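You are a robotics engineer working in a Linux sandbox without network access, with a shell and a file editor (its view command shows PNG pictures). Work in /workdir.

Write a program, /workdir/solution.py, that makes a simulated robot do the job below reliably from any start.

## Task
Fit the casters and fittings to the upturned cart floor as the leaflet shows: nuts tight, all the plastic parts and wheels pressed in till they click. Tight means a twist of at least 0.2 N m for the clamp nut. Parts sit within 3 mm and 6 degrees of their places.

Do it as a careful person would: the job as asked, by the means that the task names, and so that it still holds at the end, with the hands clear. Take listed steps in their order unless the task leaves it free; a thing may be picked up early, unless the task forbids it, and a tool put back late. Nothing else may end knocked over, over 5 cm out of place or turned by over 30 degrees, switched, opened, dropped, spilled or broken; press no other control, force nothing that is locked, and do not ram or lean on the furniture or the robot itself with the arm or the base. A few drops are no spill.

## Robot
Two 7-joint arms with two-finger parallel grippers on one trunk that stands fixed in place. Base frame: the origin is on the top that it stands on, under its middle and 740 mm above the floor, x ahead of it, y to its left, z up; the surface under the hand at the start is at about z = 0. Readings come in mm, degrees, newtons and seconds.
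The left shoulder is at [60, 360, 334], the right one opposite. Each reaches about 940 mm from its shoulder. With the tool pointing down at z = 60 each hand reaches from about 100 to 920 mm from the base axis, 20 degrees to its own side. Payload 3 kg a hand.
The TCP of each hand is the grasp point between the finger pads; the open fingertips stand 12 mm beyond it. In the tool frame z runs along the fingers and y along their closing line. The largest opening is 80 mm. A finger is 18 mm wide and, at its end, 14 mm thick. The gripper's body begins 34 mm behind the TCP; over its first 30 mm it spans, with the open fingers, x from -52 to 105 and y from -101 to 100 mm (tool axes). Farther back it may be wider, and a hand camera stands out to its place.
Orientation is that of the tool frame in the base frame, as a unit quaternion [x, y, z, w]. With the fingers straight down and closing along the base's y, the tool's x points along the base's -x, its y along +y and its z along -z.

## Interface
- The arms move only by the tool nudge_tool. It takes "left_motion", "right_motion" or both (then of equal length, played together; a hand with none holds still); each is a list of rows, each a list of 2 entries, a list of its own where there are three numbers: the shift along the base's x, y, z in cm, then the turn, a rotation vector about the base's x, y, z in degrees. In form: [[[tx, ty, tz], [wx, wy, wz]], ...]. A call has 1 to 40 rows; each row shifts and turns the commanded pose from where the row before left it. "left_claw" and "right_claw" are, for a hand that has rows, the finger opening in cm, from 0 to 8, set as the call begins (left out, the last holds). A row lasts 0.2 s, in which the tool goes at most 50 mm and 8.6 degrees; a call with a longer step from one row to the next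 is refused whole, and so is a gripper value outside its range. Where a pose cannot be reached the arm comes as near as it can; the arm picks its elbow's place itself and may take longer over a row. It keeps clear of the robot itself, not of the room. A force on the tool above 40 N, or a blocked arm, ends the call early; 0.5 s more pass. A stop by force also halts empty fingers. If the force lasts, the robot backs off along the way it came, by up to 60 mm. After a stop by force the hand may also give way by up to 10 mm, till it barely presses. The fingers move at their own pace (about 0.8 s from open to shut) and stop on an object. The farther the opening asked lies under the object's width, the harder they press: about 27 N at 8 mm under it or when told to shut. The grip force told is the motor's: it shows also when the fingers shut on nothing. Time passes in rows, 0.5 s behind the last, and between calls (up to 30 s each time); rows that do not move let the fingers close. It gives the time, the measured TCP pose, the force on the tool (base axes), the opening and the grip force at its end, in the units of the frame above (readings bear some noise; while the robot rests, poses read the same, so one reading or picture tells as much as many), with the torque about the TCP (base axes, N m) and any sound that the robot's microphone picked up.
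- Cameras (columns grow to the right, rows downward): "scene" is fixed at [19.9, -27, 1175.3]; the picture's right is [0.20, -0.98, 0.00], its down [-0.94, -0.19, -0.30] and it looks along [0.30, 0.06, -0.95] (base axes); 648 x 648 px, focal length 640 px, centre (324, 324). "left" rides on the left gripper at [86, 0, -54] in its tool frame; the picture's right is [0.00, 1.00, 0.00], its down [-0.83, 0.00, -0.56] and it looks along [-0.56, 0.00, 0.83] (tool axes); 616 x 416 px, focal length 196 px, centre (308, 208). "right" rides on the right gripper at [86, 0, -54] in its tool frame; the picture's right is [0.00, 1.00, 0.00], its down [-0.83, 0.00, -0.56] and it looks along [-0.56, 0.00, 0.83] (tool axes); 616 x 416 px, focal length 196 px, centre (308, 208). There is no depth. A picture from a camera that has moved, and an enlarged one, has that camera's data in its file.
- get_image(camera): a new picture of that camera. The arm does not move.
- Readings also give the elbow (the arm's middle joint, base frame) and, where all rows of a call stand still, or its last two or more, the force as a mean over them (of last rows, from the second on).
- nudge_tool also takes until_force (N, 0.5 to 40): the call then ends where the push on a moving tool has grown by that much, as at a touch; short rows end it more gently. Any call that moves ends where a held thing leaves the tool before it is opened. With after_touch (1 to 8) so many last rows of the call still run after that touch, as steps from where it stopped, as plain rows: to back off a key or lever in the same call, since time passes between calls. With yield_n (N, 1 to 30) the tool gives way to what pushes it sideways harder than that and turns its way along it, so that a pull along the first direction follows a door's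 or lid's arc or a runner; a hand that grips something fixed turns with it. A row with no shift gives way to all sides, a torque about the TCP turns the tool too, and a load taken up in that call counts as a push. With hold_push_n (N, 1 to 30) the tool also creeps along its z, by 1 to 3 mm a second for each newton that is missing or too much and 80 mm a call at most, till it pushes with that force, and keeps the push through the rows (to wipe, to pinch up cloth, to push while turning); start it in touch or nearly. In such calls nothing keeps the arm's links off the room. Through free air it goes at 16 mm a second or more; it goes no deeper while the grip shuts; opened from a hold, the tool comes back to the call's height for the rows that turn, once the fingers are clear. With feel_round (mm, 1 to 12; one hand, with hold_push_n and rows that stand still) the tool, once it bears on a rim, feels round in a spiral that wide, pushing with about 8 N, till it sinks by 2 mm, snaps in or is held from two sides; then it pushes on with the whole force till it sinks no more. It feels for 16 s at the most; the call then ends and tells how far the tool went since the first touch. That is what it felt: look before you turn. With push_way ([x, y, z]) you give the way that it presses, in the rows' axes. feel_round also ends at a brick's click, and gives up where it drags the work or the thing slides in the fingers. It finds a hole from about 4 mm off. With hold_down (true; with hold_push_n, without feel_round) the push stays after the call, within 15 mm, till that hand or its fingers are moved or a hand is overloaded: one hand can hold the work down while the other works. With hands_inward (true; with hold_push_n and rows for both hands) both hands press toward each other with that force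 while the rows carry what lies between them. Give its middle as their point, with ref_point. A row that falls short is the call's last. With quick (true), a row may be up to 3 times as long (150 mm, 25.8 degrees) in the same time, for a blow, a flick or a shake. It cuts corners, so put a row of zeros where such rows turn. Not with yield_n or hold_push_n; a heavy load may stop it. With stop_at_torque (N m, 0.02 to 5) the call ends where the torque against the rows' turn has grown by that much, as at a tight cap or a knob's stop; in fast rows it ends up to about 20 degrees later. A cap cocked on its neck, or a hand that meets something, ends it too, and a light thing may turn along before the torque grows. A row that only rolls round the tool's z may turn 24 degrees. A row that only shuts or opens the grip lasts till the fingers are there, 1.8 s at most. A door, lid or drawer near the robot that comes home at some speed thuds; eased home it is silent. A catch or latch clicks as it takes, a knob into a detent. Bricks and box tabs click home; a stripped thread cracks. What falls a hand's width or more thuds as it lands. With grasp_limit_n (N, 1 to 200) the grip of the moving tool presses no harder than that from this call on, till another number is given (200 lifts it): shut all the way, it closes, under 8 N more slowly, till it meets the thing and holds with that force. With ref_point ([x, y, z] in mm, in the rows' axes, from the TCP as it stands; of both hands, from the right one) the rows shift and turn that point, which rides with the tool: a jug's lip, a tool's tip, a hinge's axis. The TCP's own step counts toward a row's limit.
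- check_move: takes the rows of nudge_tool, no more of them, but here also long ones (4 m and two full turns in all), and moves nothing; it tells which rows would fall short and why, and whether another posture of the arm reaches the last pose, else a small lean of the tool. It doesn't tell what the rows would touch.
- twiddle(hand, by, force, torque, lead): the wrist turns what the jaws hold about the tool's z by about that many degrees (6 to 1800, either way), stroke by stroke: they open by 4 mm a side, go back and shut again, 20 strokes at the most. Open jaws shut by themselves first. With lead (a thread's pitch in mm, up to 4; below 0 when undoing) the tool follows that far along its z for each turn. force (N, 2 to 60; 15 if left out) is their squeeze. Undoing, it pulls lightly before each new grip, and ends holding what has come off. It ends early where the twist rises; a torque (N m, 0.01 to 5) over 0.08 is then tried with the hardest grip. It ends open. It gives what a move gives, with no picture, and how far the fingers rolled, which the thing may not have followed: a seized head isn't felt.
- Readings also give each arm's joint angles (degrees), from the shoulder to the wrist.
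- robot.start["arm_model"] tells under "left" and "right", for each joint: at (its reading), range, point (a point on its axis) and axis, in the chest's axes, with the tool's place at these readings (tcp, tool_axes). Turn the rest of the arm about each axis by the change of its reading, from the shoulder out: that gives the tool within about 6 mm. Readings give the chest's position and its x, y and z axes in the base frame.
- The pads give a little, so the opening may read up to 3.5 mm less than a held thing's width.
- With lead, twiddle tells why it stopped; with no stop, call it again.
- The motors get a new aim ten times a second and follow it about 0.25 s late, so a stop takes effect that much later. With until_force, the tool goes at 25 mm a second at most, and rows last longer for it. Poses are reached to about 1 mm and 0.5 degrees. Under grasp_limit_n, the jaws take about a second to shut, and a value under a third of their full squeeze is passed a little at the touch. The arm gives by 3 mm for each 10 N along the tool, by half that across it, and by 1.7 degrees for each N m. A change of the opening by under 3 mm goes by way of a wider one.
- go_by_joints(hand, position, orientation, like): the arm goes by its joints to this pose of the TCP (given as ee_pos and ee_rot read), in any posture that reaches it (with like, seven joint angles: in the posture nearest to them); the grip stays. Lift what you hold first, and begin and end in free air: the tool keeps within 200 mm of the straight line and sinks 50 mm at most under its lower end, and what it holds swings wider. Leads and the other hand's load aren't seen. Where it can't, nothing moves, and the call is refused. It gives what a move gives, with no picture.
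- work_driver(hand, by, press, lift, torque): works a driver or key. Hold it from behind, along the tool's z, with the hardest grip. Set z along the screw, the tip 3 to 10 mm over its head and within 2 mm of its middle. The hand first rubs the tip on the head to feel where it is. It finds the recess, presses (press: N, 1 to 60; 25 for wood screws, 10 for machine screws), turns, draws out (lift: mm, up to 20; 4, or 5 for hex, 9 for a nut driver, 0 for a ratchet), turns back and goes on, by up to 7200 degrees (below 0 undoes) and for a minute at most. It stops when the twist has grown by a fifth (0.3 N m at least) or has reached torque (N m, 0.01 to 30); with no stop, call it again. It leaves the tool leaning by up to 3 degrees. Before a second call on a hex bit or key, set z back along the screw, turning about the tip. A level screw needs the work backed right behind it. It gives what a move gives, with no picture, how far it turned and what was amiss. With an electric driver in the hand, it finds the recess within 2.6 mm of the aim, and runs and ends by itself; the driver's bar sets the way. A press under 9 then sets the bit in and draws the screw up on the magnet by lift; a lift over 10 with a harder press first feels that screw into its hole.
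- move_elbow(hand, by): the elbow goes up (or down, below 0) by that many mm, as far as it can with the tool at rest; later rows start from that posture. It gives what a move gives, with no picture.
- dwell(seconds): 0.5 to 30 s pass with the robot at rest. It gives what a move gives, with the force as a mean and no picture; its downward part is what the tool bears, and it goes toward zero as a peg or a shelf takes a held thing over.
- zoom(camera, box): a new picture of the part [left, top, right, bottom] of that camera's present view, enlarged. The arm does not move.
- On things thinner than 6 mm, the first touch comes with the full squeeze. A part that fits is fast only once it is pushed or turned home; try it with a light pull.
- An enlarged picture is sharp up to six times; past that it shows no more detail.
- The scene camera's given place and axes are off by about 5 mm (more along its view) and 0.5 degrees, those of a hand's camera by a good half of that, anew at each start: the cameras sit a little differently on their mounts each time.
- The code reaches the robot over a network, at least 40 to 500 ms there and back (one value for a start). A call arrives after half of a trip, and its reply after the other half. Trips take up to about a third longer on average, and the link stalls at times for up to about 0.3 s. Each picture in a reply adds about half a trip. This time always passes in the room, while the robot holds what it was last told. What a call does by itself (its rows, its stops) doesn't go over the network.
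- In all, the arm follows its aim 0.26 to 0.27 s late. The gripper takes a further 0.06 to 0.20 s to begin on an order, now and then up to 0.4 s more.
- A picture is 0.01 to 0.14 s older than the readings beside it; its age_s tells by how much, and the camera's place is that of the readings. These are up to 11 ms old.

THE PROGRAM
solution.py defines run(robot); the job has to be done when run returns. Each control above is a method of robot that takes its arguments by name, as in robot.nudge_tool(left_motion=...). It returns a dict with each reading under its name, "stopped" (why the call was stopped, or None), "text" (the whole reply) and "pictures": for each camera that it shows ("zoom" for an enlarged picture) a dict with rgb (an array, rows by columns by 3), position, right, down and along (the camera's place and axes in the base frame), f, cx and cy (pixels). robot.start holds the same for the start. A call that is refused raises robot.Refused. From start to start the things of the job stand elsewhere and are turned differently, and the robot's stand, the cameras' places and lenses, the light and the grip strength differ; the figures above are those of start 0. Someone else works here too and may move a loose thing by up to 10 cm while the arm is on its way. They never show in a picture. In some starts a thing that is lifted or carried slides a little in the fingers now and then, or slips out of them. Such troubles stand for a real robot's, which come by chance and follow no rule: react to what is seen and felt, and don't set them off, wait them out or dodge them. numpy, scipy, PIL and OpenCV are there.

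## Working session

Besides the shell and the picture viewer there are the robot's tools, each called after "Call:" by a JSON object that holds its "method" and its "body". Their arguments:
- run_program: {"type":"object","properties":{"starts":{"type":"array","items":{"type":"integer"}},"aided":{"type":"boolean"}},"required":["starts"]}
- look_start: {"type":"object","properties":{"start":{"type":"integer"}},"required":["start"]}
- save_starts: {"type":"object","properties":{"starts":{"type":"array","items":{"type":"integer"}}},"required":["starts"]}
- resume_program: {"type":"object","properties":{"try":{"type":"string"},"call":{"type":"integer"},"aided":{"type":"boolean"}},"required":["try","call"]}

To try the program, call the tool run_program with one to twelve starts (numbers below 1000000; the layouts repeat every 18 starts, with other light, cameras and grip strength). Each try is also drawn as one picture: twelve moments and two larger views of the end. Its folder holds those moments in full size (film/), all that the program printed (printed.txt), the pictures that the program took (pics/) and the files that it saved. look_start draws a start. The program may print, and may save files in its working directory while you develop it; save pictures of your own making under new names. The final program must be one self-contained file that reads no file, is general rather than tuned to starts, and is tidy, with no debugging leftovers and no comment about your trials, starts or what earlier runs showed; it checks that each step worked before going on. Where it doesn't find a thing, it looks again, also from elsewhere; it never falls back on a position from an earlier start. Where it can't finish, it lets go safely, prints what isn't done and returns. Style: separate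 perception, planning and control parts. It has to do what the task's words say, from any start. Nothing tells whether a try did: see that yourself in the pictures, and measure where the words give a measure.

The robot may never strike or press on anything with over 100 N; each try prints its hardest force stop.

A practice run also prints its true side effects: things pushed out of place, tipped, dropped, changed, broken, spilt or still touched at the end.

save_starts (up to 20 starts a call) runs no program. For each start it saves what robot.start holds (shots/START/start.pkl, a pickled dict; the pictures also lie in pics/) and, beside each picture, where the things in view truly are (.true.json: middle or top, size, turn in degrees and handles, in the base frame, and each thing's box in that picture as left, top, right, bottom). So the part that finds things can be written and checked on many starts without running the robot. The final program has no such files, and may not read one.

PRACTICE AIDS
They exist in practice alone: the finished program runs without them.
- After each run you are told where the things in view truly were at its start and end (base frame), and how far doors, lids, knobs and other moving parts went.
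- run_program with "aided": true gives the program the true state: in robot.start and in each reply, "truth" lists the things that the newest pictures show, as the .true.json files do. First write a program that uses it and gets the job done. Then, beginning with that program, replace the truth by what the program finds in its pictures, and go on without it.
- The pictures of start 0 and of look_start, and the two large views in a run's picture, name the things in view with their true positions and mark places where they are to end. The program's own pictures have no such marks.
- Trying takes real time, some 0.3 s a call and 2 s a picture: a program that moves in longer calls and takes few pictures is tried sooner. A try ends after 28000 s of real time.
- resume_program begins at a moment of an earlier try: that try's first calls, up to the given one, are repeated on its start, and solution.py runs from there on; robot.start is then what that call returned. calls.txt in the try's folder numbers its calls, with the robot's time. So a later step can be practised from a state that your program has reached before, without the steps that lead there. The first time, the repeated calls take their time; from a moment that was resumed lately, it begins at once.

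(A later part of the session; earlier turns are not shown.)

```bash
cd /workdir; ls; wc -l src/*.py
```

```text
K
L
S
build.py
dev
lst.py
mont.py
pics
runs
shots
solution.py
src
src_bak_0330
src_bak_0500
src_bak_0545
src_bak_0705
src_bak_0830
start0
tile.py
view
   197 src/00_geometry.py
   251 src/10_models.py
   521 src/20_vision.py
   486 src/30_planning.py
   160 src/40_control.py
   550 src/50_job.py
  2165 total
```

```bash
cd /workdir; cat src/00_geometry.py src/10_models.py
```

```text
"""Fits the casters and fittings to the upturned cart floor, in the order of the leaflet.

Sections: geometry and models, perception, planning, control, the job.
Lengths are in mm, angles in degrees; a pose is a 4 x 4 matrix, in the base frame unless said otherwise.
"""
import contextlib
import itertools
import re
from dataclasses import dataclass, field
from functools import cached_property, lru_cache

import cv2
import numpy as np
from scipy import ndimage
from scipy.spatial import ConvexHull
from scipy.spatial.transform import Rotation

# ======================================================================================================
# Geometry
# ======================================================================================================

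HANDS = ("left", "right")
UP = np.array([0.0, 0.0, 1.0])
inv = np.linalg.inv
norm = np.linalg.norm


class Trouble(Exception):
    """A step didn't go as planned."""


def shift(x=0.0, y=0.0, z=0.0):
    pose = np.eye(4)
    pose[:3, 3] = x, y, z
    return pose


def turn(x=0.0, y=0.0, z=0.0):
    """The rotation by the rotation vector (x, y, z)."""
    pose = np.eye(4)
    pose[:3, :3] = cv2.Rodrigues(np.radians([float(x), float(y), float(z)]))[0]
    return pose


def frame(axes, origin):
    """The pose with the given x, y and z axes."""
    pose = shift(*origin)
    pose[:3, :3] = np.transpose(axes)
    return pose


def rotation_of(pose):
    """The rotation vector of a pose."""
    return Rotation.from_matrix(pose[..., :3, :3]).as_rotvec(degrees=True)


def apply(pose, points):
    """The points carried by a pose, or by each of an array of poses."""
    return np.asarray(points, float) @ pose[..., :3, :3].swapaxes(-1, -2) + (
        pose[:3, 3] if pose.ndim == 2 else pose[..., None, :3, 3])


def moved(pose, step, about=None):
    """The pose shifted by step[:3] and turned by step[3:], along and about the outer axes."""
    about = pose[:3, 3] if about is None else about
    return shift(*(about + step[:3])) @ turn(*step[3:6]) @ shift(*-about) @ pose


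def step_between(start, end):
    return np.r_[end[:3, 3] - start[:3, 3], rotation_of(end @ inv(start))]


def unit(vectors):
    return vectors / np.maximum(norm(vectors, axis=-1, keepdims=True), 1e-12)


def heading(vector):
    return np.degrees(np.arctan2(vector[1], vector[0]))


def angle_between(a, b):
    return np.degrees(np.arccos(np.clip(unit(a) @ unit(b), -1, 1)))


def tool_pose(point, yaw=0.0, pitch=0.0):
    """Fingers down. At yaw 0 the camera is on the robot's side; a pitch above 0 raises the camera."""
    return shift(*point) @ turn(z=yaw) @ turn(y=180 + pitch)


def hull(points):
    """The triangles of a convex solid, wound outward."""
    solid = ConvexHull(np.asarray(points, float))
    triangles = solid.points[solid.simplices]
    normals = np.cross(triangles[:, 1] - triangles[:, 0], triangles[:, 2] - triangles[:, 0])
    inward = np.sum(normals * solid.equations[:, :3], axis=1) < 0
    triangles[inward] = triangles[inward][:, ::-1]
    return triangles


def box(xs, ys, zs, bevel=0.0):
    middle = np.mean([xs, ys, zs], axis=1)
    return hull([corner - bevel * np.sign(corner - middle) * (1 - keep)
                 for corner in np.array(list(itertools.product(xs, ys, zs)), float) for keep in np.eye(3)])


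def skin(loops):
    """The triangles between successive closed loops of points."""
    a, d = np.asarray(loops[:-1], float), np.asarray(loops[1:], float)
    b, c = np.roll(a, -1, axis=1), np.roll(d, -1, axis=1)
    triangles = np.concatenate([np.stack([a, b, c], axis=2), np.stack([a, c, d], axis=2)]).reshape(-1, 3, 3)
    return triangles[norm(np.cross(triangles[:, 1] - triangles[:, 0], triangles[:, 2] - triangles[:, 0]), axis=1) > 1e-9]


def circle(radius, z, x=0.0, y=0.0, sides=24):
    angles = np.arange(sides) * 2 * np.pi / sides
    return np.c_[x + radius * np.cos(angles), y + radius * np.sin(angles), np.full(sides, z)]


def disc(radius, step, heights=(0.0,)):
    """The points of a grid that lie within a radius of the z axis."""
    grid = np.arange(-radius, radius + 0.1, step)
    return np.array([(x, y, z) for x in grid for y in grid for z in heights if np.hypot(x, y) <= radius + 0.1])


def rectangle(xs, ys, z):
    return np.array([[xs[0], ys[0], z], [xs[1], ys[0], z], [xs[1], ys[1], z], [xs[0], ys[1], z]], float)


def lathe(profile, x=0.0, y=0.0, sides=24):
    """The solid of revolution of (radius, z) pairs that run outward, upward and back in."""
    return skin([circle(radius, z, x, y, sides) for radius, z in profile])


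def extrusion(outline, xs):
    """The prism along x over a counter-clockwise outline of (y, z) pairs."""
    loops = [np.array([(x, y, z) for y, z in outline], float) for x in xs]
    left, ears = list(range(len(outline))), []
    while len(left) > 2:
        for ear in zip(np.roll(left, 1), left, np.roll(left, -1)):
            corners = loops[0][list(ear)]
            sides = np.cross(np.roll(corners, -1, axis=0) - corners, loops[0][left][:, None] - corners)[..., 0]
            if np.all(sides > -1e-9, axis=1).sum() == 3 and sides[left.index(ear[2]), 0] > 1e-9:
                ears.append(ear)
                left.remove(ear[1])
                break
    return np.concatenate([skin(loops), loops[0][np.array(ears)[:, ::-1]], loops[1][np.array(ears)]])


class Shape:
    """A triangle mesh with points sampled along its edges and along the lines (marks) drawn on it."""

    def __init__(self, *solids, marks=(), spacing=1.5, most=200, creases=True):
        self.triangles = np.concatenate(solids)
        self.corners = np.unique(self.triangles.reshape(-1, 3).round(4), axis=0)
        self.middle = (self.corners.min(axis=0) + self.corners.max(axis=0)) / 2
        self.radius = norm(self.corners - self.middle, axis=1).max()
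        self.skin = surface(self.triangles, max(3.0, self.radius / 8))
        edges = [(*edge, creases and edge[2] @ edge[3] < 0.62) for solid in solids for edge in self._edges(solid)]
        for loop in marks:
            normal = unit(np.cross(loop[1] - loop[0], loop[2] - loop[1]))
            edges += [(a, b, normal, normal, True) for a, b in zip(loop, np.roll(loop, -1, axis=0))]
        rows = []
        for a, b, first, second, sharp in edges:
            count = np.clip(round(norm(b - a) / spacing), 1, most)
            rows += [np.r_[a + (b - a) * (i + 0.5) / count, unit(b - a), first, second, sharp] for i in range(count)]
        self.points, self.tangents, self.first, self.second, sharp = np.split(np.array(rows), [3, 6, 9, 12], axis=1)
        self.sharp = sharp[:, 0] > 0

    @staticmethod
    def _edges(solid):
        normals = {}
        for triangle in solid:
            normal = unit(np.cross(triangle[1] - triangle[0], triangle[2] - triangle[0]))
            for ends in itertools.combinations(sorted(map(tuple, triangle.round(4) + 0.0)), 2):
                normals.setdefault(ends, []).append(normal)
        return [(np.array(a), np.array(b), *pair)
                for (a, b), pair in normals.items() if len(pair) == 2 and pair[0] @ pair[1] < 0.9995]


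def surface(triangles, spacing):
    """Points all over the triangles."""
    points = []
    for a, b, c in triangles:
        count = int(np.ceil(max(norm(b - a), norm(c - a), norm(c - b)) / spacing * 1.5))
        i, j = np.triu_indices(count + 1)
        points.append(a + np.outer(i / count, b - a) + np.outer(1 - j / count, c - a))
    points = np.concatenate([triangles.reshape(-1, 3)] + points)
    return points[np.unique(np.round(points / spacing), axis=0, return_index=True)[1]]


def buried(points, triangles):
    """Which of the points lie inside the solid: above them, more faces look up than down."""
    corners = triangles[None] - points[:, None, None]
    ahead = np.roll(corners, -1, axis=2)
    areas = corners[..., 0] * ahead[..., 1] - corners[..., 1] * ahead[..., 0]
    facing = np.all(areas > 0, axis=2) * 1 - np.all(areas < 0, axis=2)
    return np.sum(facing * (facing * np.sum(areas * np.roll(corners[..., 2], 1, axis=2), axis=2) > 0), axis=1) > 0

# ======================================================================================================
# Models of the hand, the work and the parts. A part's frame has z up as the part is fitted.
# ======================================================================================================

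ROUND = tuple(range(0, 360, 15))
PITCHES = (0, 10, -10, 20, -20, 30, -30, 40, -35, 50, 60, 70)
FINGER_TIP, PAD_HALF_WIDTH, PAD_ROOT = 12.4, 8.7, -5.1
FINGER = np.concatenate([
    hull([(side * x, y, z) for side in (-1, 1) for y in (0, 14.2)
          for x, z in ((PAD_HALF_WIDTH, PAD_ROOT), (PAD_HALF_WIDTH, 10.2), (6.5, FINGER_TIP))]),
    hull([(side * x, y, z) for side in (-1, 1)
          for x, y, z in ((9, 8, -5), (9, 15, -5), (10.5, 14, -25), (10.5, 26, -25), (10.5, 14, -34), (10.5, 26, -34))])])
FINGER_STRIPE = np.array([(PAD_HALF_WIDTH + 0.1, y, z) for y, z in ((9.2, -5.8), (14.3, -5.8), (14.3, 9.6), (9.2, 9.6))])
STRIPE_MARKS = [Shape(loop[None, :3], marks=[loop], spacing=0.4) for loop in (FINGER_STRIPE, FINGER_STRIPE[::-1] * [1, -1, 1])]
WRIST, FEET = (0, 0, -207), ((60, 360), (60, -360))
PALM = box((-22, 22), (-101, 101), (-100, -34))
HAND_BODY = np.concatenate([
    PALM, box((-52, 0), (-18, 18), (-100, -45.6)), lathe([(48, -260), (48, -100)], sides=12),
    hull([(x, y, z) for y in (-14, 14) for x, z in ((95.5, -47.5), (109, -68), (91, -100), (22, -100), (22, -70), (76, -60))])])

FLOOR_TOP, FLOOR_UNDERSIDE, RIM_TOP, STUD_TOP = 17.0, 14.0, 27.0, 37.0
FLOOR_XS, FLOOR_YS, HOLE_RADIUS, DOOR_LINE = (-137.1, 110.3), (-140.0, 140.0), 45.7, -118.1
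STUDS = [(x, y) for x in (75.0, -75.0) for y in (55.0, -55.0)]
SLOTS = [(DOOR_LINE, y) for y in (36.0, -36.0)]
PIVOT_HOLES = [(DOOR_LINE, y) for y in (120.0, -120.0)]
RAIL_SHEET, FORK_SHEET, FORK_HOLE, FORK_PRONGS, AXLE_HEIGHT = 2.0, 2.5, -31.0, 24.0, 31.5


def floor_plate():
    corners = rectangle(FLOOR_XS, FLOOR_YS, FLOOR_TOP)
    border = np.concatenate([np.linspace(a, b, 12, endpoint=False) for a, b in zip(corners, np.roll(corners, -1, axis=0))])
    hole = np.roll(circle(HOLE_RADIUS, FLOOR_TOP, sides=48), -30, axis=0)
    return skin([border, hole, hole - 0.8 * UP, hole * [1.2, 1.2, 1] - 0.8 * UP])


LABEL = (-124.5, -111.7), (60.6, 105.5)
STUD_SOLIDS = [lathe([(3.15, FLOOR_TOP), (3.15, STUD_TOP - 1.6), (1.6, STUD_TOP), (0, STUD_TOP)], x, y, 16) for x, y in STUDS]
FLOOR_MARKS = ([rectangle((x - 3.3, x + 3.3), (y - 11.4, y + 11.4), FLOOR_TOP - 0.3) for x, y in SLOTS]
               + [circle(4.8, FLOOR_TOP - 0.3, x, y) for x, y in PIVOT_HOLES]
               + [rectangle(*LABEL, FLOOR_TOP + 0.1)])
FLOOR_FACE = Shape(floor_plate(), *STUD_SOLIDS, marks=FLOOR_MARKS, creases=False)
FLOOR_RIM = skin([rectangle(np.add(FLOOR_XS, (inset, -inset)), np.add(FLOOR_YS, (inset, -inset)), z)
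                  for inset, z in ((0, FLOOR_TOP - 2), (0, RIM_TOP), (2, RIM_TOP), (2, FLOOR_TOP))])


@dataclass
class Hold:
    """A way to pinch a part: across axis, with the pads somewhere on the patch (points of the middle plane)."""
    patch: np.ndarray
    axis: np.ndarray
    width: float
    cost: float = 0.0
    pitches: tuple = PITCHES

    @property
    def rough(self):
        """Whether it only does for moving the part about, not for fitting it."""
        return self.cost >= 20


def holds_across(yaws, width, along, heights, across=0.0, **more):
    """Holds that close along the part's y turned by each yaw; the patch spans along and heights."""
    patch = np.array([(x, across, z) for x in np.arange(along[0], along[1] + 0.1, 1.5)
                      for z in np.arange(heights[0], heights[1] + 0.1)])
    return [Hold(apply(turn(z=yaw), patch), turn(z=yaw)[:3, 1], width, **more) for yaw in yaws]


def hold_by_ends(length, radius):
    """A hold along the z of a part, good for moving it while it lies on its side."""
    return [Hold(np.concatenate([circle(radius * share, length / 2, sides=12) for share in (0.3, 0.6, 1)]), UP, length, 20)]


@dataclass(eq=False)
class Kind:
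    name: str
    shape: Shape
    colours: tuple
    count: int = 1
    yaws: tuple = (0, 180)                           # the turns about z that leave it alike
    tilts: tuple = ((0, 0, 0),)                      # the ways in which it can lie; it is fitted in the first
    holds: list = field(default_factory=list)
    balance: tuple = (0.0, 0.0, 0.0)                 # the centre of mass
    reversible: bool = False                         # alike when turned over
    trim: tuple = ()                                 # colours that small pieces of it may have
    details: list = field(default_factory=list)      # shapes of the holes that the main shape leaves out
    raised: float = 0.0                              # the height of its lowest point at rest

    def __post_init__(self):
        self.likes = np.array([turn(z=yaw) @ turn(x=flip) for yaw in self.yaws for flip in (0, 180)[:1 + self.reversible]])
        self.rests = [self.grounded(turn(*tilt), self.raised) for tilt in self.tilts]

    def grounded(self, pose, height=0.0):
        """The pose shifted so that the part's middle is over the origin and its lowest point at a height."""
        x, y, _ = apply(pose, self.shape.middle)
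        return shift(-x, -y, height - apply(pose, self.shape.corners)[:, 2].min()) @ pose

    def period(self, rest):
        """The least turn about the vertical after which it looks the same."""
        return next(yaw for yaw in (15, 180, 360)
                    if np.abs(rest @ self.likes - turn(z=yaw) @ rest)[:, :3, :3].max(axis=(1, 2)).min() < 0.01)

    def nearest(self, pose, reference):
        """Of the poses that put the part alike, the one that is turned least from a reference."""
        alike = pose @ self.likes
        pose = alike[np.sum(alike[:, :3, :3] * reference[:3, :3], axis=(1, 2)).argmax()]
        return pose @ turn(z=rotation_of(inv(pose) @ reference)[2]) if self.yaws == ROUND else pose

    def gap(self, pose, other):
        """How far apart two poses put the part, at the most."""
        return norm(apply(self.nearest(pose, other) - other, self.shape.corners), axis=1).max()

    def tilts_from_rest(self, pose):
        """The angle between a pose and each way of lying."""
        return np.degrees(np.arccos([min(1, ((pose @ self.likes)[:, 2, :3] @ rest[2, :3]).max()) for rest in self.rests]))

    def lie(self, pose):
        """The index of the way of lying that is nearest to a pose."""
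        return int(self.tilts_from_rest(pose).argmin())

    def tumbles(self, step):
        """Poses on the ground in all the tilts that it may come to have, about a step apart at its corners."""
        corners, poses = self.shape.corners - self.shape.middle, []
        left = Rotation.random(3000, 0).as_matrix()
        left = np.r_[np.array(self.rests)[:, :3, :3], left[np.ptp(left[:, 2] @ corners.T, axis=1) < 110]]
        while len(left):
            poses.append(self.grounded(frame(left[0].T, (0, 0, 0))))
            for up in (poses[-1] @ self.likes)[:, 2, :3]:
                left = left[np.abs((left[:, 2] - up) @ corners.T).max(axis=1) > step]
        return poses


@dataclass(eq=False)
class Thing:
    kind: Kind
    pose: np.ndarray
    fitted: bool = False

    @property
    def middle(self):
        return apply(self.pose, self.kind.shape.middle)

    @property
    def triangles(self):
        return apply(self.pose, self.kind.shape.triangles)

    @property
    def bottom(self):
        return apply(self.pose, self.kind.shape.corners)[:, 2].min()

    @property
    def askew(self):
        """Whether it lies in a way in which it can't rest on level ground."""
        return self.kind.tilts_from_rest(self.pose).min() > 7

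    def overlaps(self, other):
        """Whether a good share of the smaller of two things lies inside the larger."""
        small, large = sorted((self, other), key=lambda thing: thing.kind.shape.radius)
        if norm(small.middle - large.middle) > small.kind.shape.radius + large.kind.shape.radius:
            return False
        points = small.kind.shape.skin
        return buried(apply(small.pose, points[::1 + len(points) // 150]) + 1.5 * UP, large.triangles).mean() > 0.22


def over_plate(floor, points, margin=0.0):
    """Which of the points lie straight over or under the plate of the floor, by a margin."""
    x, y, _ = apply(inv(floor), points).T
    return ((np.hypot(x, y) > HOLE_RADIUS + margin) & (x > FLOOR_XS[0] + margin) & (x < FLOOR_XS[1] - margin)
            & (np.abs(y) < FLOOR_YS[1] - margin))


def pierces(thing, floor):
    """Whether a thing would go through the plate of the floor."""
    points = apply(thing.pose, thing.kind.shape.skin)
    to_holes = norm(apply(inv(floor), points)[:, None, :2] - (SLOTS + PIVOT_HOLES), axis=2).min(axis=1)
    heights = points[over_plate(floor, points, 6) & (to_holes > 14), 2]
    return np.any(heights < FLOOR_UNDERSIDE - 1) and np.any(heights > FLOOR_TOP + 0.5)


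def fork_shape():
    half = [(18, FORK_SHEET), (13, 39.8), (6.4, 39.8), (4.3, 36.5), (4.3, 27.5)]
    outline = [(FORK_PRONGS + y, z) for y, z in half + [(-y, z) for y, z in half[::-1]]]
    return Shape(box((-17, 17), (-45, 45), (0, FORK_SHEET)), extrusion(outline, (-15, -12)), extrusion(outline, (12, 15)),
                 marks=[circle(3.75, FORK_SHEET + 0.02, 0, FORK_HOLE)], spacing=1.0)


def wheel_shape():
    half = [(0, 16.8), (4, 16.8), (4, 10.7), (17.1, 10.7), (17.1, 10.4), (22.4, 10.4), (24.9, 8)]
    return Shape(lathe([(radius, -z) for radius, z in half] + half[::-1], sides=32), spacing=1.0)


RING = Kind("ring", Shape(lathe([(41, 0), (44.8, 0), (44.8, 8), (50.8, 8), (50.8, 11), (44.8, 11), (44.8, 28), (41, 28),
                                 (41, 0)], sides=48)),
            ("pale",), 1, ROUND, ((0, 0, 0), (180, 0, 0)), holds_across(ROUND, 4, (-6, 6), (13, 28), 43), (0, 0, 13))
CATCH = Kind("door catch", Shape(box((-18.9, 18.9), (-7.8, 7.8), (10, 24.7), 0.55), box((-10.9, 10.9), (-2.75, 2.75), (3, 10)),
                                 box((-9.3, 9.3), (-1.7, 1.7), (0, 3)), box((-14, 14), (-8.2, 8.2), (13.3, 21)), spacing=0.7),
             ("brown",), 2, (0, 180), ((0, 0, 0), (0, 48, 0), (90, 0, 0), (0, 90, 0), (180, 0, 0)),
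             holds_across([0], 16, (-12, 12), (11, 24)) + holds_across([90], 38, (-6, 6), (11, 24)) + hold_by_ends(25, 4),
             (0, 0, 16), trim=("pale",))
BUSH = Kind("pivot bush", Shape(lathe([(0, 0), (3.7, 0), (4.6, 2), (4.6, 10), (8.2, 10), (9, 10.8), (9, 22.8), (8, 23.8), (0, 23.8)]),
                                marks=[circle(3, 23.85)], spacing=0.7),
            ("pale",), 2, ROUND, ((0, 0, 0), (64, 0, 0), (90, 0, 0), (180, 0, 0)),
            holds_across(ROUND[:12], 18, (0, 0), (11, 23)) + hold_by_ends(24, 3.5), (0, 0, 15))
RAIL = Kind("axle rail", Shape(extrusion([(-20, 0), (20, 0), (20, 13.8), (18, 13.8), (18, RAIL_SHEET), (-18, RAIL_SHEET),
                                          (-18, 13.8), (-20, 13.8)], (-134, 134)),
                               marks=[circle(3.6, RAIL_SHEET + 0.02, x, sides=36) for x in (-55, 55)], spacing=1.2, most=45),
            ("pale",), 2, (0, 180), ((0, 0, 0),),
            [hold for x in (0, -25, 25, -40, 40) for hold in holds_across([0], 40, (x - 9, x + 9), (1, 13))
             + holds_across([0, 180], 2, (x - 9, x + 9), (3, 13), 19, cost=10)], (0, 0, 4),
            details=[Shape(lathe([(7, RAIL_SHEET), (3.6, RAIL_SHEET), (3.6, 0), (7, 0)], x, sides=60)) for x in (-55, 55)])
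FORK = Kind("caster fork", fork_shape(), ("pale",), 4, (0,), ((0, 0, 0), (0, 87, 0), (0, -87, 0), (-147, 0, 0), (180, 0, 0)),
            holds_across([90], 30, (11, 32), (12, 34))
            + [hold for x in (-15, 12)               # a prong tapers, and gets squeezed out of fingers that come from above
               for hold in holds_across([0], 31, (x, x + 3), (16, 34), FORK_PRONGS, cost=25, pitches=(60, 70))], (0, 11, 10))
NUT = Kind("clamp nut", Shape(lathe([(3.4, 0), (8, 0), (8, 10), (12.9, 10), (12.9, 21.4), (12.6, 21.7), (3.4, 21.7), (3.4, 0)]),
                              spacing=0.7),
           ("yellow",), 4, ROUND, ((0, 0, 0), (64, 0, 0), (90, 0, 0), (180, 0, 0)),
           holds_across(ROUND[:12], 26, (0, 0), (10, 22)) + hold_by_ends(22, 6), (0, 0, 13))
WHEEL = Kind("wheel", wheel_shape(), ("black", "red"), 4, ROUND, ((90, 0, 0), (19, 0, 0), (0, 0, 0)),
             [Hold(np.concatenate([circle(radius, 0, sides=60) for radius in range(10, 23, 2)]), UP, 21)]
             + holds_across(ROUND[:12], 50, (0, 0), (-8, 8), cost=15), reversible=True)
PARTS = (RAIL, RING, FORK, WHEEL, NUT, CATCH, BUSH)

FLOOR = Kind("cart floor", Shape(FLOOR_FACE.triangles, FLOOR_RIM, marks=FLOOR_MARKS, spacing=3, creases=False), ("black",),
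             yaws=(0,), raised=FLOOR_TOP - 2)
BATTENS = Kind("battens", Shape(*[box((-163, 137), (y - 15, y + 15), (0, FLOOR_UNDERSIDE)) for y in (-85, 85)], spacing=4),
               ("wood", "pale"))
STUDS_AND_LABEL = Kind("studs and label", Shape(*STUD_SOLIDS, box(*LABEL, (FLOOR_TOP - 1, FLOOR_TOP))), ("pale",))
FLOOR_PIECES = (FLOOR, BATTENS, STUDS_AND_LABEL)
LEAFLET = Kind("leaflet", Shape(skin([rectangle((z * 0.525, 188 - z * 0.19), (-210, 210), z) for z in np.linspace(0, 262, 27)]),
                                hull(np.r_[rectangle((1, 187), (-209, 209), 0), rectangle((0, 188), (-210, 210), 0.1)]),
                                spacing=5), ("pale", "black", "yellow", "brown", "red", "wood"), yaws=(0,))
CARTON = Kind("carton", Shape(box((-80, 80), (-110, 110), (0, 110)), spacing=4), ("wood", "brown", "yellow"))
BLOCK = Kind("block", Shape(box((-66.2, 66.2), (-50.1, 50.1), (0, 16)), spacing=2), ("wood",))
STRIPS = Kind("strips", Shape(*[box((x - 4.2, x + 4.2), (-131.6, 131.6), (0, 8)) for x in (-23, 23)], spacing=2),
              ("wood", "pale"))
ARM_FOOT = Kind("arm foot", Shape(lathe([(0, 0), (72, 0), (72, 140), (60, 150), (60, 300), (0, 300)]),
                                  hull([(x, side * y, z) for side in (-1, 1) for z in (0, 20) for x, y in ((25, 75), (-20, 97), (-150, 60))]),
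                                  spacing=10), ("pale", "black"))
POST_FOOT = Kind("post", Shape(lathe([(0, 0), (47, 0), (47, 15), (12, 15), (12, 300), (0, 300)]), spacing=10), ("pale", "black"))


FORK_SEATS = [shift(x, y, FLOOR_TOP + RAIL_SHEET) @ turn(z=0 if y > 0 else 180) @ shift(y=-FORK_HOLE) for x, y in STUDS]
SEATS = {                                            # in the floor's frame, in the order of the leaflet
    RING: [shift(z=FLOOR_TOP - 8)],
    CATCH: [shift(x, y, FLOOR_TOP - 10) @ turn(z=90) for x, y in SLOTS],
    BUSH: [shift(x, y, FLOOR_TOP - 10) for x, y in PIVOT_HOLES],
    RAIL: [shift(x, 0, FLOOR_TOP) @ turn(z=90) for x, _ in STUDS[::2]],
    FORK: FORK_SEATS,
    NUT: [shift(x, y, FLOOR_TOP + RAIL_SHEET + FORK_SHEET) for x, y in STUDS],
    WHEEL: [seat @ shift(0, FORK_PRONGS, AXLE_HEIGHT) @ turn(y=90) for seat in FORK_SEATS]}
```

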